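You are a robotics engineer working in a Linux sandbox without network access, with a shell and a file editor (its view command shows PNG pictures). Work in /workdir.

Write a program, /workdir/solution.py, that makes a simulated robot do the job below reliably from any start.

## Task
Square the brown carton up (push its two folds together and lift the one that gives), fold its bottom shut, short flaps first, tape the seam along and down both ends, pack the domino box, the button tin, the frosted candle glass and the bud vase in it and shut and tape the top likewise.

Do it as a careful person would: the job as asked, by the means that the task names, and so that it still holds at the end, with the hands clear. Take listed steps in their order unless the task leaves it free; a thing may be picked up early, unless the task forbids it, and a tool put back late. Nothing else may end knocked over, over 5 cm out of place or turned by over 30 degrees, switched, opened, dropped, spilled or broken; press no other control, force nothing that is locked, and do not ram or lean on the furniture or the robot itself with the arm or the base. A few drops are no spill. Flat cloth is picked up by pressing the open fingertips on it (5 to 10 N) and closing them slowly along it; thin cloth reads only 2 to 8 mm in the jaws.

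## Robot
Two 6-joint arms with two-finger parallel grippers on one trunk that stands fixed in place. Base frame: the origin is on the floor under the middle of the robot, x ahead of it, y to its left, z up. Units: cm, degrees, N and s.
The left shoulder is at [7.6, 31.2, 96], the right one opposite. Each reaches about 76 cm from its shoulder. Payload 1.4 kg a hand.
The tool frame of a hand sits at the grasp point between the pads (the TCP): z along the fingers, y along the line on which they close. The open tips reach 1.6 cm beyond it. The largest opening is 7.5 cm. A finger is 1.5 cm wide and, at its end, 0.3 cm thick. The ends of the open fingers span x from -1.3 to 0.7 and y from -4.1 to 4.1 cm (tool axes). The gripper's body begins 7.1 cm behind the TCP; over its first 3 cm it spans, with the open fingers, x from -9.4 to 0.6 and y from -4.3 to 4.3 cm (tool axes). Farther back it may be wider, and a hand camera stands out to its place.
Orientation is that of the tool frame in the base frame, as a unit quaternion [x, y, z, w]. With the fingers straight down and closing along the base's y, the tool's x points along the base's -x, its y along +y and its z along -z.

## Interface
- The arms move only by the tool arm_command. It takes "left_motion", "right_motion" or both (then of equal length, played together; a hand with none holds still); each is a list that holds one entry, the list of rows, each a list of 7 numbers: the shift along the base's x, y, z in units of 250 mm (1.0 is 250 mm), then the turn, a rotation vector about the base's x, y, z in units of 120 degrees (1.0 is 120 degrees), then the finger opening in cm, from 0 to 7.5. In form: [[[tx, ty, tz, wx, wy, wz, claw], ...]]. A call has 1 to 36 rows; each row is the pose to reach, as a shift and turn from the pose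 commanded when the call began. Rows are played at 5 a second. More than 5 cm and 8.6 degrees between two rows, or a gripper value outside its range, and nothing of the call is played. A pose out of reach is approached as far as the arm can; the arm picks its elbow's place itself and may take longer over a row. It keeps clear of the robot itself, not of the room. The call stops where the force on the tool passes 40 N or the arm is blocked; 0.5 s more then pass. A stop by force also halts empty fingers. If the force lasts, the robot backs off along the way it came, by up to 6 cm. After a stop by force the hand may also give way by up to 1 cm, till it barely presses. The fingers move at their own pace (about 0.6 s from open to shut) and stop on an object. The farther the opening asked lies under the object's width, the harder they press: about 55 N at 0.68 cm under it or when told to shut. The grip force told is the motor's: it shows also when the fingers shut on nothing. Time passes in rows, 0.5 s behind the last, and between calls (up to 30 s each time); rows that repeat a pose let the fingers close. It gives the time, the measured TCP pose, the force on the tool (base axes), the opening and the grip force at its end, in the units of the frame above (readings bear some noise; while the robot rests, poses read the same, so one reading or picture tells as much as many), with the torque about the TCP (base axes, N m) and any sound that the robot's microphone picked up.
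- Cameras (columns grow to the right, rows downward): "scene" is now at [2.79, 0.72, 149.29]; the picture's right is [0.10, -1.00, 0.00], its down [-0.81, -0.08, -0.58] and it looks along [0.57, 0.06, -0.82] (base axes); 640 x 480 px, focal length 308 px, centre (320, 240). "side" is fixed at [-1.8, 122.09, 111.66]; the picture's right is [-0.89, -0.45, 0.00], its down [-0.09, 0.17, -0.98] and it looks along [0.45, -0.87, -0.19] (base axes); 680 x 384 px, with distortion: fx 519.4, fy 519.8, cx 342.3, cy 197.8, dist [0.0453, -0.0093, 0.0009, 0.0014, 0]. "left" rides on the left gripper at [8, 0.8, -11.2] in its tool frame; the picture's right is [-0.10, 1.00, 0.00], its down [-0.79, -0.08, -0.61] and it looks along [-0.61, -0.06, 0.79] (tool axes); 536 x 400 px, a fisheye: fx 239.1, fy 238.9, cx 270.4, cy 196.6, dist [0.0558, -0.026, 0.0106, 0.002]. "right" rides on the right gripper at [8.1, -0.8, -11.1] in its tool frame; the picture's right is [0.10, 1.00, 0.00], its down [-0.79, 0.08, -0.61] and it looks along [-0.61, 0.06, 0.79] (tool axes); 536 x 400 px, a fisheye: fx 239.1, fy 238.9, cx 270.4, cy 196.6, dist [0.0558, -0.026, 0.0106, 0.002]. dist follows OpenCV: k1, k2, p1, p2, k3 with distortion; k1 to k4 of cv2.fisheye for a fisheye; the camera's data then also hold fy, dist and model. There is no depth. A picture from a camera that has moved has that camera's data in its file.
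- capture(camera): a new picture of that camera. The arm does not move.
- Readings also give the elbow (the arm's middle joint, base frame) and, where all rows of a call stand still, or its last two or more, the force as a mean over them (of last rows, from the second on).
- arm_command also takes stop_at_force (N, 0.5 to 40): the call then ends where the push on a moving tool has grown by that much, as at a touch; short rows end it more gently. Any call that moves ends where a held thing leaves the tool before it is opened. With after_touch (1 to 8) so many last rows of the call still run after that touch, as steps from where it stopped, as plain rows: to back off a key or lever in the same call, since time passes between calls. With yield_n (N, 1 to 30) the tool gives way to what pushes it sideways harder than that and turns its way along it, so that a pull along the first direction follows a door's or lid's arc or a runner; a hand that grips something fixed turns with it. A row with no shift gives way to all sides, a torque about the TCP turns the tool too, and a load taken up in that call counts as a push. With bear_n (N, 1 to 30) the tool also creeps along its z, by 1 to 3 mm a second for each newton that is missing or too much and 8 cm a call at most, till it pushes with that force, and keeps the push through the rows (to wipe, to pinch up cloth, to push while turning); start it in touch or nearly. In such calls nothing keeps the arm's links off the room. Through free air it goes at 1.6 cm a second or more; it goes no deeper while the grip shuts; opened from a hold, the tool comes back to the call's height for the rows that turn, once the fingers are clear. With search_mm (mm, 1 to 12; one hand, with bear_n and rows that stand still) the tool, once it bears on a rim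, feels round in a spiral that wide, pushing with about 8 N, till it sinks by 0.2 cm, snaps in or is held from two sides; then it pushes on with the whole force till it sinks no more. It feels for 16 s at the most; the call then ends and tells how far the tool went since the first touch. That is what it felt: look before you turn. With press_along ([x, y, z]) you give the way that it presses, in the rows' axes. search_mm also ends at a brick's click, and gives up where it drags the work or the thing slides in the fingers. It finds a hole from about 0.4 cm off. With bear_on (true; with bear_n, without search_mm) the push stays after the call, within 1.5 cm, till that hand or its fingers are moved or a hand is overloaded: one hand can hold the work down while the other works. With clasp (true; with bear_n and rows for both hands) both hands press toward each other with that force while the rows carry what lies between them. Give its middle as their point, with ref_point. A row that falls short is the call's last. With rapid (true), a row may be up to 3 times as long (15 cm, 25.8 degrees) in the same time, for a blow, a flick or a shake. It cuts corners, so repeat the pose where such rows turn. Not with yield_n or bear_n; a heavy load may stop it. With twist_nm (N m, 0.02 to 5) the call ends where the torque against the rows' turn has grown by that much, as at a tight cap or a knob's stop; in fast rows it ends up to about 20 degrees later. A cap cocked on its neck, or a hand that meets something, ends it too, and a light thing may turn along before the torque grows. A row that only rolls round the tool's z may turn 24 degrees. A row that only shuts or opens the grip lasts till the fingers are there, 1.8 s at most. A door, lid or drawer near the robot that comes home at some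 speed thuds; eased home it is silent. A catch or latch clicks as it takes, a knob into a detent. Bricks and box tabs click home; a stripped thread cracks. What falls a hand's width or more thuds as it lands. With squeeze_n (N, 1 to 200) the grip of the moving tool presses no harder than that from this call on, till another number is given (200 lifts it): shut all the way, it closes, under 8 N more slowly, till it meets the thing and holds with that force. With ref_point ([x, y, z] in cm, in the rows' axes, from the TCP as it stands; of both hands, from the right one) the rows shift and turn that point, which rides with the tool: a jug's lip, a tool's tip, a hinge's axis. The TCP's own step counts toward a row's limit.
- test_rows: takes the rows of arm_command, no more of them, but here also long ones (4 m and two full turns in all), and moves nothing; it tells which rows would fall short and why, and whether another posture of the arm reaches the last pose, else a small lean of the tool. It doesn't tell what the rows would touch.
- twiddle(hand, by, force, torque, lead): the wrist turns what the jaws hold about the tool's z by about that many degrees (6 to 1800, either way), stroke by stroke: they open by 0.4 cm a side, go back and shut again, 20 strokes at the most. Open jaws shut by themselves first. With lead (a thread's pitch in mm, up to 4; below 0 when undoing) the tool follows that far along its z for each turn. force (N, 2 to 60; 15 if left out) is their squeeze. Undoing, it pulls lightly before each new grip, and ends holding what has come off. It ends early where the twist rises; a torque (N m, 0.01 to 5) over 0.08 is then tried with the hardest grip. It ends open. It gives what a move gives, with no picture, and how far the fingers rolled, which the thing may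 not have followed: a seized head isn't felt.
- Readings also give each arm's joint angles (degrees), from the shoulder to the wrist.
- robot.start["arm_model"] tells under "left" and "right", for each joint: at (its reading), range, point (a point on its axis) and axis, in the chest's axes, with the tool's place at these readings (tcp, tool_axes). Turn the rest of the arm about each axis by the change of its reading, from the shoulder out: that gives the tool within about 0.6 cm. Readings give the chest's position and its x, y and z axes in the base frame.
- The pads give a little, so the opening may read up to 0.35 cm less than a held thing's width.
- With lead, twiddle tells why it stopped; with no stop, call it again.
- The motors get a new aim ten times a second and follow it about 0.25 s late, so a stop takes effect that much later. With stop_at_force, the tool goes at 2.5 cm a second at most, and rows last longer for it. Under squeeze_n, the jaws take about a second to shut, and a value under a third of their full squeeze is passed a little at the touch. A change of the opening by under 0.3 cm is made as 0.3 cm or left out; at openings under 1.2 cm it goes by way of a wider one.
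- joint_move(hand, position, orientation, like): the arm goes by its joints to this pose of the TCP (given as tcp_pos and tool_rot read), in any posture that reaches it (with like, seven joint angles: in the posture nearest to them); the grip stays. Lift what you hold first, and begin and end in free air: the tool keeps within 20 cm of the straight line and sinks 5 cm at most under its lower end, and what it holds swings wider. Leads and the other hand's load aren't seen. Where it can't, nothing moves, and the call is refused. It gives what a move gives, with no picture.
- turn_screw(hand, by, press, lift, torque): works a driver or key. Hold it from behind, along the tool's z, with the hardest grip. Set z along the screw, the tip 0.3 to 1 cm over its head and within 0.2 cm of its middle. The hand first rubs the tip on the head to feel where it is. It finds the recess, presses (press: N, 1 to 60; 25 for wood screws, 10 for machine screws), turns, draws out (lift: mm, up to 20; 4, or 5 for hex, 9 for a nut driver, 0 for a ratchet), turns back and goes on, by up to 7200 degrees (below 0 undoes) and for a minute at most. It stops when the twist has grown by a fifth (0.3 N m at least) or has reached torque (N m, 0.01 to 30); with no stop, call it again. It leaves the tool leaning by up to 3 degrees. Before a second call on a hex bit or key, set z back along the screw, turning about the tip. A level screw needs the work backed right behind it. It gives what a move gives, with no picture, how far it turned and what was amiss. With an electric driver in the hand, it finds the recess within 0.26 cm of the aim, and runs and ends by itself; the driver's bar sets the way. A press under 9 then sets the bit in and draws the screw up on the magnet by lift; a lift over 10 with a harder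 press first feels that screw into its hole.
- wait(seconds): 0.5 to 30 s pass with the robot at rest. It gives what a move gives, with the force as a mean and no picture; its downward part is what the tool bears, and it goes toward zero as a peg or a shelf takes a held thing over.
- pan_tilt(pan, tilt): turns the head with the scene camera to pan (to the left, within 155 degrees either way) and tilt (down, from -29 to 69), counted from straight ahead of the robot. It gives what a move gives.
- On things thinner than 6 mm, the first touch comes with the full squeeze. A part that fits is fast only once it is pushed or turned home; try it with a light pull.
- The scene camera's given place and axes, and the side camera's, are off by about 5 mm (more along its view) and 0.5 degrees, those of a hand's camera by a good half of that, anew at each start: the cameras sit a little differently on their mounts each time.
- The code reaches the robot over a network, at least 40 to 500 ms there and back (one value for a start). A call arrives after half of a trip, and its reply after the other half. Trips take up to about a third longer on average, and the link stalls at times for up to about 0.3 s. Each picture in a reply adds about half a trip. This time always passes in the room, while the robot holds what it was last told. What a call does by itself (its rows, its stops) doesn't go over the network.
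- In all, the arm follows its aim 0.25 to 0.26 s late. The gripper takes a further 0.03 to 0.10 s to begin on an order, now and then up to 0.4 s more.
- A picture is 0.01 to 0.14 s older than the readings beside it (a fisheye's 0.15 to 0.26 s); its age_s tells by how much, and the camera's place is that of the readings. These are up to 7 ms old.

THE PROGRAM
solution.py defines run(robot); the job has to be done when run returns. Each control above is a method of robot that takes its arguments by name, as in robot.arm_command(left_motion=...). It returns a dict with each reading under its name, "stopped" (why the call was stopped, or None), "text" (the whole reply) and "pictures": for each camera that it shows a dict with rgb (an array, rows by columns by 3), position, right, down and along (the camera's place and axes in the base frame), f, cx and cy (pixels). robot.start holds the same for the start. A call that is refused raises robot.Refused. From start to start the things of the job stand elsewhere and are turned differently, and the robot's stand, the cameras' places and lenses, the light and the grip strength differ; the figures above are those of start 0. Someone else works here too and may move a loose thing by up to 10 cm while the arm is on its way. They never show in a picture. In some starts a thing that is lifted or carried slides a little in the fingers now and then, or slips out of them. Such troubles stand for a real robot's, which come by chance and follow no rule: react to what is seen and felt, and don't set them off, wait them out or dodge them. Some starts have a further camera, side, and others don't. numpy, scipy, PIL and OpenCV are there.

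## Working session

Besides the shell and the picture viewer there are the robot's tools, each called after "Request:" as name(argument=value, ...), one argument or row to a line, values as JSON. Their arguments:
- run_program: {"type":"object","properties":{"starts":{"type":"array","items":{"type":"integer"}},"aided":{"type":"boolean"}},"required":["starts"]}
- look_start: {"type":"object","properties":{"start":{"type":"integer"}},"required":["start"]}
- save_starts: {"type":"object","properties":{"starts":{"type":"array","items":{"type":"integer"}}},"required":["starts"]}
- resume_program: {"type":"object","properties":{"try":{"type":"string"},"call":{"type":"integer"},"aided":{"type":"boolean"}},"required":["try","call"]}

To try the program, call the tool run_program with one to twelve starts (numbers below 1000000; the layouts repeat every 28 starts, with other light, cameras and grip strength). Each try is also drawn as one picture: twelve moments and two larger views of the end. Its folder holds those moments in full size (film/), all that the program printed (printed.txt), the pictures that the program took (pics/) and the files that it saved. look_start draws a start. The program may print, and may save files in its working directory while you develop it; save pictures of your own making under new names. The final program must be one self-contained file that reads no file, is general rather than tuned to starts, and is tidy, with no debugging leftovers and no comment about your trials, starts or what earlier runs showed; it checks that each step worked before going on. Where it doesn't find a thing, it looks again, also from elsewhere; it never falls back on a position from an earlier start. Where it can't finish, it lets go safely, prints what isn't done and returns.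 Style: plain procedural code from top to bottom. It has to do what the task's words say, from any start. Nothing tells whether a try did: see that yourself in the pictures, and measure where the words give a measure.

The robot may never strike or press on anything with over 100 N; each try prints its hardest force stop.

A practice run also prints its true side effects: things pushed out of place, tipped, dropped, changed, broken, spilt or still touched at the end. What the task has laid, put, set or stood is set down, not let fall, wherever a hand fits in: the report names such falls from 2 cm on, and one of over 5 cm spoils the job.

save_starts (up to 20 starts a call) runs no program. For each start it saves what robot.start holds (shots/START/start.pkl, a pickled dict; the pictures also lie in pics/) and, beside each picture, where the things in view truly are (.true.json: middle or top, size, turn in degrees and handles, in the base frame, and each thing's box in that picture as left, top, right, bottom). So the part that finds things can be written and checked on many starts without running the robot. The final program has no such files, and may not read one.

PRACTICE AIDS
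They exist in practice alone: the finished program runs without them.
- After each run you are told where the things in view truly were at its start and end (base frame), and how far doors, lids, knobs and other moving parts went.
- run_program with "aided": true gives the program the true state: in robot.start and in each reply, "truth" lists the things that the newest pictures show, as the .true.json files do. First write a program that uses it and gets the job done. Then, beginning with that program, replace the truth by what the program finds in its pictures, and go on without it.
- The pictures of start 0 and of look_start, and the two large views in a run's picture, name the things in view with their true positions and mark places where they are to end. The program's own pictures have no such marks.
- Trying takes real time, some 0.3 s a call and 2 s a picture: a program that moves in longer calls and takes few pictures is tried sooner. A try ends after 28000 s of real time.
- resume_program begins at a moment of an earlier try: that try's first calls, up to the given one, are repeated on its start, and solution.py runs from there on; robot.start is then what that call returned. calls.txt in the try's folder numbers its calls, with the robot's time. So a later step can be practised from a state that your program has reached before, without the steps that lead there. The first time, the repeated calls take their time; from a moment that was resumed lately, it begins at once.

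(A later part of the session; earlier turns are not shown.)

```bash
cd /workdir && cat src/60_job.py src/50_things.py
```

```text
# ---------------------------------------------------------------- the job

def choose_places():
    """Places for the work on the carton: within both arms' reach, on the table, and clear of the shakers."""
    (ahead, beside), flat, nearest = WORLD['tall shaker'][0][:2], CARTON['mid'], EDGES['near']
    folding = vec(max(42.0, nearest + 9.5), min(-3.5, beside - 21))
    PLACES.update(flat=vec(np.clip(flat[0], max(43.5, nearest + 11.5), np.clip(nearest + 28, 45, 48)), beside - 34.5, TABLE),
                  folding=folding, packing=vec(max(43.0, folding[0]), folding[1]))
    for end, least, across in (('bottom', 46.0, min(0.0, beside - np.interp(ahead, (33, 39), (30.5, 20)))), ('top', nearest + 13, min(2.0, beside - 20))):
        PLACES[end] = (vec(max(least, 6 + np.sqrt(49 ** 2 - (across + 30) ** 2)), across), 76 + across)


def gun_ease(place, hold):
    return ease('right', *gun_grasp(place, *hold), [side_wall()])


def gun_place(turns, *holds):
    """A place for the gun, as far right as the wall and the wrist allow for these holds."""
    ahead = max(32.0, EDGES['near'] + 12)
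    for aside, turn in itertools.product(np.arange(13, 24, 0.5), turns):
        middle = vec(ahead, EDGES['right'] + aside, 0) - rot(Z, turn) @ HANDLE
        if min(gun_ease((middle, turn + off), hold) for hold in holds for off in (-6, 3)) > 1.2:
            return middle[:2], turn
    raise Trouble('there is no place for the tape gun')


def work_zones():
    """Blocks on the table that the carton and the hands are going to sweep."""
    start, turn, goal = vec(*CARTON['mid'][:2], TABLE), CARTON['turn'], PLACES['flat']
    zones = [(start + f * (goal - start), rot(Z, (1 - f) * turn), vec(12.6, 18.7, 5)) for f in np.arange(1, 7) / 6]
    return zones + [(goal + 3.5 * X, np.eye(3), vec(8, 29, 5)), (vec(45.5, PLACES['folding'][1] + 1, TABLE), np.eye(3), vec(13, 17.5, 5)),
                    block_of('tape gun', PLACES['gun ready'])]


# Each of the following steps looks first. It tells that its work is done, or else it does the next part of it.

def survey():
    rest('left', 'right')
    call('pan_tilt', pan=0, tilt=55)
    look_for('carton', 'tape gun', 'tall shaker')
    choose_places(); print(PLACES)
    calibrate()
    EDGES.clear()
    look_for('carton', 'tape gun', *THINGS)
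    PLACES.update({'gun aside': gun_place([5], CARRYING), 'gun ready': gun_place(range(10, 60, 2), CARRYING, WORKING)}); print(PLACES['gun aside'], PLACES['gun ready'])
    return True


def move_gun(place):
    """Lays the tape gun at one of its places. If it has come to lie a little askew there, the hand aims off the other way."""
    look_for('tape gun')
    middle, turn = found = WORLD['tape gun']
    to = PLACES.get(place, found)
    askew = wrap(turn - to[1])
    there = np.linalg.norm(middle[:2] - to[0][:2]) < 3 and abs(askew) < 15
    if there and (place != 'gun ready' or gun_ease(found, WORKING) > -0.5):
        return True
    take('right', 'tape gun', *gun_grasp(found, *CARRYING))
    PLACES.setdefault('gun home', found)
    move(right=shifted('right', 4 * Z), speed=6)
    lower('right', *gun_grasp((to[0], to[1] - np.clip(askew, -10, 10) * there), *CARRYING))
    WORLD['tape gun'] = to
    rest('right')


def make_room():
    """Takes the things out of the way, as far as that can be done."""
    see_carton()
    look()
    zones = work_zones()
    in_the_way = [name for name in THINGS if min(gap_to_block(footprint(name), *zone) for zone in zones) < 1]
    return not (any(shift(name, zones) for name in in_the_way) or any(free_up(name, zones) for name in in_the_way))


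def place_flat():
    mid, _ = see_carton()
    off, turn = PLACES['flat'][:2] - mid[:2], wrap(CARTON['turn'])
    if -2.5 < off[0] < 1.5 and abs(off[1]) < 1.5 and abs(turn) < 6:
        return True
    part = min(1.0, 38 / max(abs(turn), 1))
    to = vec(*(mid[:2] + part * off), TABLE)
    expect(mid=to, turn=turn * (1 - part))
    drag(vec(*mid[:2], TABLE), to, -part * turn)
    rest('left', 'right')


def prepare(name):
    """While the carton is still flat: puts a thing where it can be taken for packing, as far as that can be done."""
    look_for(name)
    return packing_holds(name, later=True) or not (shift(name, work_zones(), handy_only=True) or free_up(name, work_zones()))


def open_carton(widths):
    """Squares the flat carton up, stands it bottom up, and folds the first short flap, which keeps it square."""
    mid, A = see_carton()
    shear, goal = CARTON['shear'], vec(*PLACES['folding'], TABLE + 12.6)
    across = 7.67 * rot(Z, shear) @ X
    if CARTON['stance'] is STANDING:
        if abs(shear) < 15 and CARTON['flaps'][2] > 55:
            return True
        take_far_flap(mid + A @ across + 5.1 * Z, A, goal + across + 5.1 * Z)
    elif shear > -70 and np.abs(mid - PLACES['flat'])[:2].max() < 7 and abs(wrap(CARTON['turn'])) < 20:
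        expect(stance=STANDING, mid=goal, turn=0.0)
        stand_up(mid + A @ (LYING @ across - 5.1 * X), A, goal + across + 5.1 * Z)
    else:
        if place_flat():
            expect(mid=mid + 2 * A[:, 1], shear=-55.0)
            square_up(vec(*mid[:2], TABLE), A, next(widths))
            rest('left', 'right')
        return False
    expect(mid=goal, turn=0.0, shear=-5.0)
    if shear < -20:
        bend_walls(goal, shear); mark('bent')
    expect(shear=-2.0, flaps=[0, 0, 75, 0])
    fold_first(goal, CARTON['flaps'][2])
    rest('left', 'right')


def in_place(mid, A, place, turn, slack):
    """Tells whether the standing carton is at a place; if not, it is brought there."""
    if np.linalg.norm(mid[:2] - place) < slack and abs(wrap(CARTON['turn'] - turn)) < 3 * slack:
        return True
    expect(mid=place, turn=turn)
    turn_carton(mid, A, vec(*place, mid[2]), rot(Z, turn))
    rest('left')
    return False


def shut_short_flaps():
    """Folds the short flaps in. At the top, things are under the left one, so a long flap has to keep it down."""
    mid, A = see_carton()
    (far, near, left, right), top = CARTON['flaps'], CARTON['shut']
    if min(left, right) > 70:
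        return True
    if not in_place(mid, A, PLACES['packing' if top else 'folding'], 0.0, 4.5):
        return False
    if left < 25:
        expect(flaps=[far, near, 50, right])
        fold('left', mid, A, Y)
    elif right < 25:
        expect(flaps=[far, near, left, 50])
        fold('right', mid, A, -Y, 30)
    elif right < 70 or not top:
        expect(flaps=[far, near, 55 if top else 90, 90])
        crease_down(mid, A, left=97 if top else 165, right=165)
    else:
        expect(flaps=[28, near, 86, 86])
        catch_short(mid, A)
    rest('left', 'right')


def shut_long_flaps(folded):
    mid, A = see_carton()
    flaps, top = list(CARTON['flaps']), CARTON['shut']
    sides = [side for side in ((0, 1) if top else (1, 0)) if side not in folded or flaps[side] < 35]
    if not sides:
        return True
    if not folded and not in_place(mid, A, *PLACES['top' if top else 'bottom'], 2.5):
        return False
    flaps[sides[0]] = 48
    expect(flaps=flaps)
    fold(('left', 'right')[sides[0]], mid, A, (X, -X)[sides[0]])
    folded.append(sides[0])
    rest('left', 'right')


def seal(strokes):
    """Tapes the flaps shut. While the tape leaves a gap, one more stroke is made a little to the side."""
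    mid, A = see_carton()
    if strokes and min(CARTON['flaps'][:2]) > 70 and tape_missing(mid, A) < 1:
        return True
    place, turn = PLACES['top' if CARTON['shut'] else 'bottom']
    if np.linalg.norm(mid[:2] - place) > 5.5 or abs(wrap(CARTON['turn'] - turn)) > 14:
        expect(mid=place, turn=turn)
        steer(mid, A, vec(*place, mid[2]), rot(Z, turn))
    elif len(strokes) < 5 and move_gun('gun ready'):
        take('right', 'tape gun', *gun_grasp(WORLD['tape gun'], *WORKING))
        move(right=shifted('right', 4 * Z), speed=6)
        move(right=shifted('right', 18 * Z), speed=12)
        tape(*see_carton(), strokes)
        set_down('right', *TAKEN['right'])
    rest('left', 'right')


def turn_over():
    mid, A = see_carton()
    if CARTON['stance'] is ON_END:
        expect(stance=STANDING, mid=PLACES['packing'], turn=0.0)
        set_upright(mid + 11.17 * Z - 4.7 * A[:, 0], A, PLACES['packing'])
    elif not CARTON['shut']:
        expect(stance=ON_END, shut=True, mid=PLACES['folding'] + vec(2, 2.5), turn=CARTON['turn'] - 90, flaps=[0, 0, 0, 0])
        tip_over(mid, A, PLACES['folding'] + vec(2, 2.5))
    else:
        return in_place(mid, A, PLACES['packing'], 0.0, 3.5)
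    rest('left', 'right')


def pack(name):
    mid, A = see_carton()
    if name in PACKED or not in_place(mid, A, PLACES['packing'], 0.0, 4.5):
        return name in PACKED
    look_for(name)
    holds = packing_holds(name)
    print('pack hold', holds[:1])
    if holds:
        _, hand, hold = holds[0]
        take(hand, name, *grasp_pose(name, WORLD[name], hold))
        rise(hand, 0)
        put_in(hand, name, mid, A)
        rest(hand)
    elif not (shift(name, []) or free_up(name, [])):
        raise Trouble(f'there is no way to take hold of the {name}')


def insist(tries, step, *arguments):
    """Repeats a step till it finds its work done, and tells whether it did. After a mishap the hands let go first."""
    mishap = False
    for number in range(tries + 1):
        try:
            if mishap:
                withdraw()
            mishap = False
            if number < tries and step(*arguments):
                return True
        except Trouble as trouble:
            print('Trouble:', trouble)
            mishap = True
    return False


def run(robot):
    dev_begin(robot)
    widths = itertools.cycle(((0.4, 1.3), (0.4, 1.05), (0.4, 1.55), (0.0, 1.3), (0.7, 1.3)))
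    work = [('finding the things', 3, survey),
            ('laying the tape gun aside', 6, move_gun, 'gun aside'),
            ('making room', 12, make_room),
            ('sliding the flat carton into place', 8, place_flat),
            *[(f'laying the {name} ready', 6, prepare, name) for name in THINGS],
            ('making room', 6, make_room),
            ('squaring the carton up', 14, open_carton, widths),
            ('folding the short bottom flaps', 8, shut_short_flaps),
            ('folding the long bottom flaps', 8, shut_long_flaps, []),
            ('taping the bottom', 11, seal, []),
            ('turning the carton over', 8, turn_over),
            *[(f'packing the {name}', 9, pack, name) for name in THINGS],
            ('folding the short top flaps', 10, shut_short_flaps),
            ('folding the long top flaps', 8, shut_long_flaps, []),
            ('taping the top', 11, seal, [])]
    while work and insist(*work[0][1:]):
        del work[0]
    undone = [task[0] for task in work]
    if not insist(6, move_gun, 'gun home'):
        undone.append('putting the tape gun back')
    print('Not done: ' + ', '.join(undone) if undone else 'The carton is packed and taped shut.')


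# ---------------------------------------------------------------- the things to pack

def footprint(name):
    """Balls that cover a thing's foot."""
    (middle, axes, half) = block_of(name)
    return np.array([(*(middle + f * (half[0] - half[1] + 0.6) * axes[:, 0])[:2], TABLE, half[1]) for f in (-1, 0, 1)])


def grasp_pose(name, place, hold):
    """The hand's pose for a hold (way round, lean, way beyond the middle, skew, slant) of a thing at a place."""
    (middle, turn), (way, lean, beyond, skew, slant) = place, hold
    along = rot(Z, turn + way) @ X
    p = vec(*middle[:2], TABLE + THINGS[name]['height'] + abs(slant) / 35) + beyond * along
    return p, rot(along, slant) @ leaning(rot(Z, skew) @ along, lean)


def around(name, later=False):
    """The blocks that stand around a thing: now, or later when its turn to be packed has come."""
    gone = ['carton', 'tape gun'] + list(THINGS)[:list(THINGS).index(name)] if later else []
    come = [(vec(*PLACES['packing'], TABLE), np.eye(3), vec(9, 12.5, 18)), block_of('tape gun', PLACES['gun ready'])] if later else []
    return [block_of(other) for other in WORLD if other not in gone + [name]] + come + [side_wall()]


def ease(hand, p, R, blocks, width=7.5):
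    """How much room, in cm, a pose leaves to the joints' ends and to everything around."""
    joints = min(room(hand, p, R), room(hand, p + 5 * Z, R) + 4) / 4
    if joints < 0.5:
        return joints - 5
    fist = hand_balls(hand, p, R, width)
    balls = np.vstack([fist, arm_balls(hand, p, R)])
    gaps = [gap_to_block(balls, *block) for block in blocks]
    return min(2.5, joints, *gaps, (balls[:, 2] - balls[:, 3]).min() - TABLE + 1, gap_to_trunk(fist))


def best_holds(hand, name, place, holds, blocks):
    """The holds that will do, each behind its worth and its hand, the best first."""
    rated = [(ease(hand, *grasp_pose(name, place, hold), blocks), hold) for hold in holds]
    return sorted(((gap - abs(hold[1] - 35) / 100 - abs(hold[2]) / 20 - abs(hold[3]) / 15 - abs(hold[4]) / 8, hand, hold)
                   for gap, hold in rated if gap > 1), reverse=True)


def packing_holds(name, later=False):
    thing = THINGS[name]
    turns = itertools.product(range(-90, 91, 10), [0]) if is_round(name) else itertools.product((0, 180), (0, -12, 12))
    holds = [(way, thing['lean'], thing['beyond'], skew, 0) for way, skew in turns]
    return sorted((found for hand in thing['hands'] for found in best_holds(hand, name, WORLD[name], holds, around(name, later))),
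                  reverse=True)


def any_holds(hand, name, place, blocks):
    end = SIZE[name][0] / 2 - 2
    if is_round(name):
        holds = itertools.product(range(-90, 91, 15), (20, 35, 45, 52, 60), [0], [0], [0])
    else:
        holds = itertools.product((0, 180), (0, 15, 30, 42, 52), (0, -end, end), (0, -12, 12, -22, 22), (0, -14, 14))
    return best_holds(hand, name, place, holds, blocks)


def free_spots(name, zones):
    """Spots on the table that are clear of the zones and of all else, with their distance from the nearest."""
    blocks = zones + around(name)
    spots = []
    for x, y in itertools.product(np.arange(28, 70, 3.0), np.arange(-56, 57, 3.0)):
        ball = vec(x, y, TABLE + 0.5, SIZE[name][0] / 2)[None]
        gap = min(*(gap_to_block(ball, *block) for block in blocks), inside_table(ball[0]) - ball[0, 3] - 2)
        if gap > 2 and min(np.hypot(x - 6, y - 30), np.hypot(x - 6, y + 30)) < 63:
            spots.append((min(gap, 6), vec(x, y)))
    return spots


def plan_shift(name, zones, handy_only):
    """A hand, a hold and a new place for a thing; if may be, one where it can be taken for packing."""
    thing, plans = THINGS[name], []
    spots, now, later = free_spots(name, zones), around(name), around(name, True)
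    for hand in SIDE:
        holds, packer = any_holds(hand, name, WORLD[name], now), hand if hand in thing['hands'] else OTHER[hand]
        for (worth, _, hold), (gap, spot) in itertools.product(holds[:1] + holds[1:9:3], spots):
            outward = bearing(spot - vec(6, 30 * SIDE[packer]))
            for swivel in (0, -25, 25):
                place = (spot, outward + swivel - hold[0])
                there = ease(hand, *grasp_pose(name, place, (*hold[:3], 0, 0)), now)
                if there > 1.2:
                    handy = ease(packer, *grasp_pose(name, place, (hold[0], thing['lean'], thing['beyond'], 0, 0)), later)
                    far = np.linalg.norm(spot - WORLD[name][0][:2])
                    use = min(handy, 2) if handy > 1.5 else -np.linalg.norm(spot - vec(6, 30 * SIDE[packer])) / 3
                    if handy > 1.5 or not handy_only:
                        plans.append((worth + there + use + gap / 3 - far / 40 - abs(swivel) / 100, hand, hold, place))
    return max(plans, key=lambda plan: plan[0])[1:] if plans else None


def shift(name, zones, handy_only=False):
    """Puts a thing where it is out of the zones and handy. Tells whether there was a way to take hold of it."""
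    plan = plan_shift(name, zones, handy_only)
    print('plan', name, plan)
    if plan:
        hand, hold, place = plan
        take(hand, name, *grasp_pose(name, WORLD[name], hold))
        rise(hand, 0)
        set_down(hand, *grasp_pose(name, place, (*hold[:3], 0, 0)))
        WORLD[name] = (place[0], 0 if is_round(name) else place[1])
        rest(hand)
    return bool(plan)


def plan_draw(name):
    """A hand, its axes and a way along which a flat thing can be drawn to where it can be gripped."""
    (middle, turn), blocks, plans = WORLD[name], around(name), []
    top = vec(*middle[:2], TABLE + SIZE[name][2])
    for heading in range(75, 286, 15):
        for far in range(2, 25, 2):
            way = far * rot(Z, heading) @ X
            if min(gap_to_block(footprint(name) + vec(*way, 0), *block) for block in blocks) < 0.9:
                break
            holds = [any_holds(hand, name, (top + way, turn), blocks)[:1] for hand in SIDE] if far % 4 == 0 else []
            plans += [(worth - far / 8, way) for found in holds for worth, *_ in found]
    for _, way in sorted(plans, key=lambda plan: -plan[0]):
        poses = []
        for hand, lean, roll in itertools.product(SIDE, (35, 45, 55), (-90, 0, 90)):
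            R = leaning(unit(top - vec(6, 30 * SIDE[hand], top[2])), lean) @ rot(Z, roll)
            poses.append((min(ease(hand, top + f * way - 1.5 * R[:, 2], R, blocks, 0) for f in (0, 0.5, 1)) - lean / 200, hand, R))
        gap, hand, R = max(poses, key=lambda one: one[0])
        if gap > 1:
            return hand, R, way
    return None


def draw_nearer(name):
    """Presses on a flat thing that cannot be gripped where it lies, and slides it over the table."""
    plan = None if is_round(name) else plan_draw(name)
    print('draw', name, plan)
    if plan:
        hand, R, way = plan
        top = vec(*WORLD[name][0][:2], TABLE + SIZE[name][2])

        def on(f, up, down=0.0):
            return tips_at(hand, top + f * way + up * Z, R, 0, down * (0.4 * unit(way) * (f > 0) - Z))
        move(**{hand: swing(hand, hover(hand, *on(0, 0))) + [on(0, 7), on(0, 2)]})
        move(**{hand: on(0, 0, 4)}, speed=3)
        move(**{hand: [on(0.1, 0, 4), on(1, 0, 4)]}, speed=5)
        move(**{hand: on(1, 1)}, speed=8)
        rise(hand, 0)
        rest(hand)
        WORLD[name] = (top + way, WORLD[name][1])
    return bool(plan)


def free_up(name, zones):
    """For a thing that no hand can grip: moves off its nearest neighbour, or else slides it to a better place."""
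    middle = WORLD[name][0][:2]
    if any(any_holds(hand, name, WORLD[name], around(name)) for hand in SIDE):
        return False
    near = (vec(*middle, TABLE) - 3 * X, np.eye(3), vec(14, 14, 5))
    apart = sorted((np.linalg.norm(WORLD[other][0][:2] - middle), other) for other in THINGS if other in WORLD and other != name)
    return any(shift(other, zones + [near]) for far, other in apart if far < 13) or draw_nearer(name)


def put_in(hand, name, mid, A):
    """Sets the thing in the hand down in the carton. The hand goes in and out through the middle of the opening."""
    thing = THINGS[name]
    across, along = thing['place']
    ahead, width = -SIDE[hand] * A[:, 1], opening(hand) + 0.9
    slant = rot(A[:, 1], -np.sign(across) * 12)
    R = slant @ leaning(ahead, thing['lean'])
    p = vec(*mid[:2], TABLE + 1.15 + thing['height']) + A @ vec(across - np.sign(across) * 0.3, along, 0) + thing['beyond'] * ahead
    entry = p + ahead * (6.2 - (p - mid) @ ahead) - 0.5 * across * A[:, 0]
    top = vec(*entry[:2], TABLE + 19.5 + thing['height'])
    move(**{hand: swing(hand, (top + 2 * Z, R, 0)) + [(top, R, 0)]}, speed=15)
    angles(); tell(name)
    move(**{hand: [(vec(*entry[:2], TABLE + 13 + thing['height']), R, 0), (entry + 6 * Z, R, 0), (p + 4 * Z, R, 0)]}, speed=8)
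    angles(); tell(name)
    move(**{hand: (p - 0.7 * Z, R, 0)}, speed=4)
    angles(); tell(name)
    if pose(hand)[0][2] > p[2] + 2:
        raise Trouble(f'the {name} does not go down to the bottom of the carton')
    del WORLD[name]
    PACKED.append(name)
    let_go(hand, width)
    move(**{hand: [(p + 3.5 * slant[:, 2], R, width), (entry + 7 * Z, R, width), (top, R, width)]}, speed=8)
    angles(); tell(name)
```

```bash
cd /workdir && cat src/30_world.py src/35_hands.py src/40_carton.py
```

```text
# ---------------------------------------------------------------- what stands on the table

SIZE = {
    'domino box': (11.0, 5.0, 3.4), 'button tin': (8.5, 5.2, 3.4), 'frosted candle glass': (5.4, 5.4, 6.4),
    'bud vase': (4.8, 4.8, 7.2), 'tape gun': (30.7, 12.5, 5.8), 'tall shaker': (7.6, 3.9, 9.5),
    'short shaker': (6.0, 3.9, 5.5), 'leaflet': (1.0, 42.0, 29.7),
}
WORLD = {}      # for each thing that has been found: its middle and its turn
EDGES = {}      # the table's near, right and left edge
PACKED = []     # the things that are in the carton
PLACES = {}     # where the carton is to be for each kind of work
CARTON = {}     # how the carton was last seen
GUESSES = []    # how it may have become since

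# How the carton's axes (across, along, toward the end being worked on) lie in each of its stances.
LYING = np.column_stack([Z, Y, -X])
STANDING = np.eye(3)
ON_END = np.column_stack([-Y, Z, -X])
FLAT = 88.7     # the shear of the flat carton


def block_of(name, place=None):
    """The middle, axes and half sizes of a block round a thing, where it stands or at another place."""
    (middle, turn), size = place or WORLD[name], vec(*SIZE[name])
    axes = rot(Z, turn) @ rot(Y, 30 * (name == 'leaflet'))
    return vec(*middle[:2], TABLE) + axes[:, 2] * size[2] / 2, axes, size / 2


def side_wall():
    """The room's wall that runs along the table's right edge, as a block."""
    return vec(50, EDGES['right'] - 11.5, 100), np.eye(3), vec(80, 10, 100)


def is_round(name):
    return SIZE[name][0] == SIZE[name][1]


def inside_table(p):
    return np.min([p[0] - EDGES['near'], p[1] - EDGES['right'], EDGES['left'] - p[1]], axis=0)


# ---------------------------------------------------------------- taking things and setting them down

# For each thing: the hands that can pack it; its grip for that (height, way beyond its middle, lean); its place in the carton.
THINGS = {
    'domino box': dict(hands=('left', 'right'), height=2.6, beyond=4.2, lean=24, place=(3.5, 0.4)),
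    'button tin': dict(hands=('left', 'right'), height=2.6, beyond=3.2, lean=20, place=(-3.4, -0.3)),
    'bud vase': dict(hands=('right',), height=6.8, beyond=0.0, lean=48, place=(3.0, 9.1)),
    'frosted candle glass': dict(hands=('right',), height=4.6, beyond=0.0, lean=45, place=(-3.0, 7.6)),
}
# The width that the fingers read, their squeeze, the weight, and how far ahead of the thing's middle that bears.
HANDLING = {
    'domino box': (4.85, 30, 1.8, 0), 'button tin': (5.05, 30, 1.0, 0), 'bud vase': (2.55, 30, 1.0, 0),
    'frosted candle glass': (5.25, 30, 1.0, 0), 'tape gun': (2.1, 200, 5.5, 3),
}
CARRY = 101.0
TRIED = {}      # where each thing lay when a hand last went for it


def hover(hand, p, R, width):
    """A pose at carrying height over p, drawn in toward the shoulder as far as the arm's reach asks."""
    p = vec(*p[:2], max(CARRY, p[2]))
    inward = unit(vec(6, 30 * SIDE[hand], p[2]) - p)
    for _ in range(20):
        if joints_for(hand, p, R)[0][2] > 40:
            break
        p = p + inward
    return p, reachable(hand, p, R), width


def rise(hand, width):
    """Lifts the hand straight up, and on to carrying height."""
    p, R, _ = AIM[hand]
    move(**{hand: (p + 3 * Z, R, width)}, speed=8)
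    move(**{hand: [(p + 9 * Z, reachable(hand, p + 9 * Z, R), width), hover(hand, p + 9 * Z, R, width)]}, speed=15)


def seen_aside(hand, name):
    """How far the hand's camera sees a thing to the side of its place; None if it is not there."""
    pic = picture(hand)
    claim(pic, parts_of('leaflet'))
    shows, (middle, turn) = fit_thing(pic, name, WORLD[name], reach=5)
    across = unit(pose(hand)[1][:2, 1])
    off = middle - WORLD[name][0][:2]
    print('hand sees', name, shows * 10, off, turn - WORLD[name][1])
    if shows > 0.25 and abs(off @ across) < 2 and np.linalg.norm(off) < 3.5 and abs(turn - WORLD[name][1]) < 15:
        return vec(*across, 0) * (off @ across)
    return None


def take(hand, name, p, R):
    """Takes hold of a thing. The hand's camera has to see it there, unless it has lain there since the last try."""
    (middle, turn), (width, squeeze, weight, ahead) = WORLD[name], HANDLING[name]
    before, TRIED[name] = TRIED.get(name, vec(0, 0)), middle[:2]
    over = vec(*p[:2], TABLE + SIZE[name][2] + 3)
    move(**{hand: swing(hand, hover(hand, p, R, 7.5)) + [(over + 2 * Z, R, 7.5), (over, R, 7.5)]})
    aside = seen_aside(hand, name)
    if aside is None and np.linalg.norm(before - middle[:2]) > 1:
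        raise Trouble(f'the {name} is not where it was')
    aside = 0 * Z if aside is None else 0.6 * aside
    move(**{hand: [(over + aside - Z, R, 7.5), (p + aside, R, 7.5)]}, speed=6)
    grip(hand, 0, squeeze)
    print('width', name, opening(hand) * 10); tell(name)
    if abs(opening(hand) - width) > 0.7:
        raise Trouble(f'the {name} was missed')
    TAKEN[hand] = (p + aside, R)
    LOAD[hand] = (weight, R.T @ (vec(*middle[:2], p[2]) + ahead * rot(Z, turn) @ X - p))


def let_go(hand, width):
    """Takes the push off a thing that has been set down, and opens the fingers."""
    p, R, _ = AIM[hand]
    LOAD[hand] = EMPTY
    move(**{hand: (vec(*p[:2], max(p[2], pose(hand)[0][2] - 0.3)), R, 0)})
    grip(hand, width)


def lower(hand, p, R):
    """Lowers the thing in the hand the last bit, lets go when the table bears it, and rises."""
    move(**{hand: (p + 4 * Z, R, 0)}, speed=10, turn=30)
    move(**{hand: (p - 0.2 * Z, R, 0)}, speed=4)
    let_go(hand, 7.5)
    rise(hand, 7.5)


def set_down(hand, p, R):
    move(**{hand: swing(hand, hover(hand, p, R, 0)) + [(p + 9 * Z, reachable(hand, p + 9 * Z, R), 0)]}, speed=15, turn=35)
    lower(hand, p, R)


def withdraw():
    """After a mishap: backs both hands off, puts back what one of them still carries, and takes them out to the sides."""
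    ways = {}
    for hand in SIDE:
        LOAD[hand] = LOAD[hand] if opening(hand) > 1.2 else EMPTY
        (p, R), empty = pose(hand), LOAD[hand] is EMPTY
        width, back = min(opening(hand) + 2.2, 7.5) * empty, p + 2 * Z - 2.5 * R[:, 2]
        top = hover(hand, vec(*back[:2], 104 if empty else min(p[2] + 14, 116)), R, width)
        ways[hand] = [(p, R, AIM[hand][2])] + [(p, R, width)] * 4 + [(back, R, width), (vec(*back[:2], (back[2] + top[0][2]) / 2), R, width), top]
    move(**ways, speed=10)
    for hand in SIDE:
        if LOAD[hand] is not EMPTY:
            set_down(hand, *TAKEN[hand])
    rest('left', 'right')


# ---------------------------------------------------------------- making up the carton

def drag(middle, to, spin):
    """Presses on the flat carton with both hands and slides it over the table."""
    def spot(hand, f):
        return middle + f * (to - middle) + rot(Z, (f - 0.5) * spin) @ Y * 10 * SIDE[hand]

    def hand_at(hand, f, up=0.0, down=0.0, pull=0.0):
        push = pull * unit(spot(hand, 1) - spot(hand, 0)) - down * Z
        return tips_at(hand, spot(hand, f) + (1.0 + up) * Z, leaning(rot(Z, -30 * SIDE[hand]) @ X, 22), 0, push)
    move(**{hand: swing(hand, hand_at(hand, 0, up=16)) for hand in SIDE})
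    move(**{hand: hand_at(hand, 0, up=2.5) for hand in SIDE})
    move(**{hand: hand_at(hand, 0, down=6) for hand in SIDE}, speed=4)
    move(**{hand: [hand_at(hand, f, down=6, pull=5.5) for f in (0, 0.25, 0.5, 0.75, 1)] for hand in SIDE}, speed=7)
    move(**{hand: [hand_at(hand, 1, down=4), hand_at(hand, 1, up=2), hand_at(hand, 1, up=16)] for hand in SIDE}, speed=15)


def square_up(middle, A, widths):
    """Pushes the two folds together and lifts the right one, which gives.

    The lower finger of each hand rests on the table, so the opening sets the height at which the upper one meets
    its fold."""
    along = A[:, 1]
    R = {hand: A @ rot(X, -28 * SIDE[hand]) @ DOWN for hand in SIDE}
    width = dict(zip(SIDE, widths))

    def before(hand, up):
        return tips_at(hand, middle + SIDE[hand] * (20.5 + 0.44 * width[hand]) * along + up * Z, R[hand], width[hand])

    def pushing(hand, p, push):
        return (*loaded(hand, p, R[hand], push), width[hand])

    def arc(angle):
        return right + 15 * (along * (1 - cos(angle)) + Z * sin(angle))

    def squeeze(*steps):
        move(left=[pushing('left', left, -force * along - 5 * Z) for angle, force in steps],
             right=[pushing('right', arc(angle), force * unit(left - arc(angle))) for angle, force in steps], speed=7)
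        angles()
    move(**{hand: swing(hand, before(hand, 17)) for hand in SIDE})
    move(**{hand: before(hand, 2.4) for hand in SIDE})
    move(**{hand: before(hand, -0.4) for hand in SIDE}, speed=3)
    left, right = (pose(hand)[0] for hand in SIDE)
    move(left=pushing('left', left, -along - 5 * Z),
         right=[pushing('right', right + far * along, 2.5 * along - 3 * Z) for far in (0, 4.2)], speed=4)
    left, right = (vec(*pose(hand)[0][:2], p[2]) for hand, p in zip(SIDE, (left, right)))
    squeeze((0, 12), (3, 22), (10, 22), (16, 16), (24, 13))
    squeeze((32, 11), (44, 9), (56, 7), (70, 6), (84, 5))
    squeeze((70, 2), (55, 1), (42, 0))
    move(right=[shifted('right', 4 * Z - 3 * along), shifted('right', 9 * Z - 4 * along)],
         left=[before('left', 2), before('left', 17)], speed=12)


def pinch(hand, force):
    """Shuts the fingers on one layer of card."""
    width = grip(hand, 0, force); angles()
    if not 0.12 < width < 0.55:
        raise Trouble('a flap was missed')


def flap_grip(root, A, slope, lean=50):
    """The right hand's pose on the flap that points to the robot from root and rises by slope."""
    d = A @ rot(Y, slope) @ X
    return root - 5.0 * d, frame(d * cos(lean) + A[:, 1] * sin(lean), d)


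def stand_up(root, A, end):
    """Pinches the upper bottom flap of the lying carton and stands it bottom up. The hand keeps its hold.

    The wrist cannot come level with the flap, so the hand rises while it shuts and the carton tilts into its grip."""
    B, R = A @ rot(Y, 42), flap_grip(root, A, 42)[1]

    def under(ahead, up, width):
        return root + A @ vec(ahead - 7.5, 0, up) + B @ vec(2.8, 0, width / 2), R, width
    move(right=swing('right', under(-6, 9, 7.5)))
    move(right=[under(-5.5, 0.7, 7.5), under(0.3, 0.3, 7.5), under(0.3, 0.5, 4.4)], speed=7); angles()
    move(right=[under(1.5, 3.5, 3.2), under(2.7, 6.5, 2.2), under(4, 9.5, 0), under(5, 12.5, 0)], speed=8, squeeze_n=200); angles()
    pinch('right', 200)
    move(right=[(*flap_grip(vec(*root[:2], TABLE + 22), A, 65), 0), (*flap_grip(end + vec(-5, 0, 5), np.eye(3), 90), 0),
                (*flap_grip(end + vec(-1, 0, 3), np.eye(3), 95), 0)], speed=8, turn=30); angles()
    move(right=[(*flap_grip(end + by, np.eye(3), slope), 0) for by, slope in ((vec(-1, 0, 1), 97), (-0.3 * Z, 95))], speed=4); angles()


# ---------------------------------------------------------------- folding flaps

def hinge(mid, A, side):
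    """The middle of an upper flap's crease, and the way out from it."""
    return mid + A @ (side * vec(7.67, 11.17, 0)) + Z * (5.1 if side[0] else 4.7), A @ side


def astride(hand, root, out, toward, lean, width, up=5.0, roll=0.0, push=(0, 0, 0)):
    """The pose with a finger on either side of a standing flap, rolled inward about its crease."""
    Q = rot(np.cross(out, Z), roll)
    return tips_at(hand, root + up * Q[:, 2], Q @ leaning(toward, lean), width, push)


def facing(hand, root, out, inward, up, lean, sideways=0.0, down=0.0, width=4.0):
    """The pose of a hand that comes from outside a wall, with its fingertips so far inward and up from the crease."""
    return tips_at(hand, root - inward * out + up * Z, leaning(-out, lean), width, -sideways * out - down * Z)


def on_flap(hand, root, out, angle, lean, force, width=4.0):
    """The pose with the fingertips on a flap that is folded in by angle, pushing square to it."""
    c, s, slope = cos(angle), sin(angle), max(angle, 24)
    return facing(hand, root, out, 5.7 * s - 0.5 * c, 5.7 * c + 0.5 * s, lean, force * cos(slope), force * sin(slope), width)


def push_flap(hand, root, out, angle, goal, leans, backing):
    """Pushes a flap on from an angle to the goal: harder where it holds back, farther out where the fingertips slip.

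    The hand's lean goes from the first of the leans to the second; backing gives the other hand's pose for a push."""
    force, slip = 3.0, 0.0
    for _ in range(24):
        ahead = angle + 12
        aim = root + slip * (Z * cos(angle) - out * sin(angle))
        move(**{hand: on_flap(hand, aim, out, ahead, np.interp(ahead, (42, 80), leans), force),
                OTHER[hand]: backing(force * cos(max(ahead, 24)))}, speed=6); angles()
        p, R = pose(hand)
        tip = p + 1.5 * R[:, 2] - root
        angle, lever = bearing((tip[2], -tip @ out)) + 5, np.hypot(tip[2], tip @ out)
        force, slip = max(2.0, force + 0.13 * (ahead - angle)), np.clip(slip + 0.5 * (5.4 - lever), 0, 2)
        print('    push', angle, force, lever, slip)
        if force > 15 or lever < 2.5:
            break
        if angle > goal:
            return
    raise Trouble('a flap is stuck')


def take_far_flap(root, A, end):
    """Pinches the far flap of the carton that stands bottom up, and slides it into place. The hand keeps its hold."""
    p, R = flap_grip(root, A, 90)
    ajar = p + 1.5 * A[:, 0]
    move(right=swing('right', (ajar + 8 * Z, R, 7.5)))
    move(right=[(ajar, R, 7.5), (p, R, 3)], speed=7)
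    pinch('right', 200)
    move(right=(*flap_grip(end, np.eye(3), 95), 0), speed=6, turn=25)


def bend_walls(mid, shear):
    """With the right hand still on the far flap: takes the near one, and bends the walls over so that they stay open.

    The left hand goes in at the flap's middle, where the tube is wide, and opens it as it slides toward the corner."""
    def holds(shear, force=0.0, width=0.0, along=6.0, lean=42, up=4.5):
        across, push = 7.67 * rot(Z, shear) @ X, force * rot(Z, shear) @ Y
        return dict(left=astride('left', mid - across + vec(0, along, 5.1), -X, -Y, lean, width, up, push=-push),
                    right=(*loaded('right', *flap_grip(mid + across + 4.9 * Z, np.eye(3), 96), push), 0))

    def go(*steps, **how):
        move(**{hand: [holds(*step)[hand] for step in steps] for hand in SIDE}, **how); angles()
    move(left=swing('left', holds(shear, 0, 7.5, -0.5, 25, 11)['left']))
    go((shear, 0, 7.5, -0.5, 25), speed=8)
    go((max(shear, -48), 0, 2.6, 0, 25), (-32, 0, 1.6, 4, 36), (-28, 0, 1.6), speed=6)
    pinch('left', 200)
    go((-25, 2), (-10, 3), (10, 4), (28, 5), (45, 5), speed=5)
    go((30, 2), (15, 0), (0, 0), speed=5)
    grip('left', 5)
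    move(left=holds(0, 0, 5, up=12)['left'], speed=10); angles()


def fold_first(mid, angle):
    """With the right hand still on the far flap: sets the walls square, and folds the left flap, which keeps them so.

    The flap is first rolled in between the long ones in a pinch. Then it is pushed near the held corner, where the
    push does not shear the tube."""
    def anchor(slope):
        return (*flap_grip(mid + vec(7.67, 0, 4.9), np.eye(3), slope), 0)
    root, out = hinge(mid, np.eye(3), Y)
    flap = ('left', root + 0.5 * X, out, X, 44)
    ajar = ('left', root + 0.5 * X + (1 - 3.75 * sin(angle)) * out, out, X, 44, 7.5)
    move(left=swing('left', astride(*ajar, up=12)), right=anchor(100))
    move(left=astride(*ajar), speed=10)
    move(left=[astride(*flap, 4), astride(*flap, 2)], speed=4)
    pinch('left', 40)
    move(left=[astride(*flap, 0, roll=roll) for roll in (13, 26, 38, 50)], speed=6, turn=25); angles()
    move(left=[astride(*flap, 0, roll=24), astride(*flap, 4, roll=22), astride(*flap, 4, up=12, roll=10)], speed=8); angles()
    corner = root + 4.2 * X
    move(left=[facing('left', corner, out, -1, 11, 42), facing('left', corner, out, -1, 5.8, 42)], right=anchor(97))
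    push_flap('left', corner, out, 8, 72, (43, 43), lambda push: anchor(97))
    move(left=[on_flap('left', corner, out, 35, 42, 0), facing('left', corner, out, 1, 10, 40)], speed=10); angles()
    crease_down(mid - 2 * X, np.eye(3), left=135)
    grip('right', 4)
    move(right=shifted('right', vec(0, -5, 6)), speed=12)


def fold(hand, mid, A, side, lean=42):
    """Pushes a flap over with one hand while the other, at this lean, backs the opposite wall.

    Till the crease has given, the hand is kept upright, so that its sloping side bears on the flap's rim."""
    other, (root, out), wall = OTHER[hand], hinge(mid, A, side), hinge(mid, A, -side)

    def backing(push):
        return facing(other, *wall, -0.5, -1.2, lean, push, width=6)
    above, beside = facing(other, *wall, -4.5, 11, lean, width=6), facing(other, *wall, -3, -1.2, lean, width=6)
    move(**{hand: swing(hand, facing(hand, root, out, -6, 11, 25)), other: swing(other, above)})
    move(**{hand: facing(hand, root, out, -5.5, 5.6, 16), other: beside})
    move(**{hand: on_flap(hand, root, out, -20, 11, 0), other: backing(0.5)}, speed=6)
    push_flap(hand, root, out, -20, 68, (10, 37), backing)
    move(**{hand: on_flap(hand, root, out, 92, 38, 8), other: backing(0.5)}, speed=6); angles()
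    move(**{hand: [on_flap(hand, root, out, 50, 45, 0), facing(hand, root, out, -2, 11, 45)], other: [beside, above]}, speed=12)
    angles()


def crease_down(mid, A, **depths):
    """Each of the named hands bends the half folded short flap on its side so far down; bent far, it stays level."""
    flaps = {hand: (hand, *hinge(mid, A, SIDE[hand] * Y)) for hand in depths}
    down = ((35, 42, 0), (60, 40, 1), (80, 38, 3), (97, 36, 4), (115, 32, 4), (135, 26, 4))
    move(**{hand: swing(hand, facing(*flaps[hand], 1, 10, 40)) for hand in depths})
    move(**{hand: [on_flap(*flaps[hand], *step) for step in down if step[0] <= depths[hand]] for hand in depths}, speed=6); angles()
    for hand in depths:
        if depths[hand] > 135:
            move(**{hand: [on_flap(*flaps[hand], *step) for step in ((152, 15, 4), (depths[hand], 9, 4))]}, speed=6); angles()
            move(**{hand: [on_flap(*flaps[hand], *step) for step in ((152, 15, 1), (130, 27, 1))]}, speed=10)
    move(**{hand: [on_flap(*flaps[hand], *step, 0) for step in ((min(depths[hand] * 0.8, 110), 32), (75, 36), (40, 40))]
            + [facing(*flaps[hand], -4, 12, 40)] for hand in depths}, speed=12); angles()


def turn_carton(mid, A, to, B):
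    """Pinches the near long flap with the left hand, and slides and turns the carton over the table."""
    def on_way(f, width, up=5.0):
        Q = turned(f * rotvec(B @ A.T)) @ A
        root, out = hinge(mid + f * (to - mid), Q, -X)
        return astride('left', root + 4 * Q[:, 1], out, -Q[:, 1], 42, width, up)
    move(left=swing('left', on_way(0, 7, 11)))
    move(left=on_way(0, 7, 4), speed=8)
    pinch('left', 40)
    move(left=[on_way(f, 0, 4.2) for f in (0.25, 0.5, 0.75, 1)], speed=8, turn=25); angles()
    grip('left', 5); angles()
    move(left=on_way(1, 5, 12), speed=10)


def catch_short(mid, A):
    """Keeps the left flap down with one hand, and rolls the far flap in over it with the other."""
    short, (root, out) = ('left', *hinge(mid, A, Y)), hinge(mid, A, X)
    flap = ('right', root - 7.5 * A[:, 1], out, A[:, 1], 62)
    move(left=swing('left', facing(*short, 1, 10, 45)), right=swing('right', astride(*flap, 7, 11)))
    move(left=[on_flap(*short, *step) for step in ((45, 48, 0), (75, 46, 1), (88, 45, 2))], right=astride(*flap, 7, 4.5), speed=7); angles()
    pinch('right', 200)
    for roll in (20, 40, 55, 64):
        move(right=astride(*flap, 0, 4.5, roll, push=-3 * Z - 2 * out), speed=6, turn=25); angles()
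    move(right=[astride(*flap, 0, 4.5, 36), astride(*flap, 3, 4.5, 34), astride(*flap, 3, 12, 25)], speed=8); angles()
    move(left=[on_flap(*short, 60, 45, 0), facing(*short, -3, 11, 45)], speed=10); angles()
```

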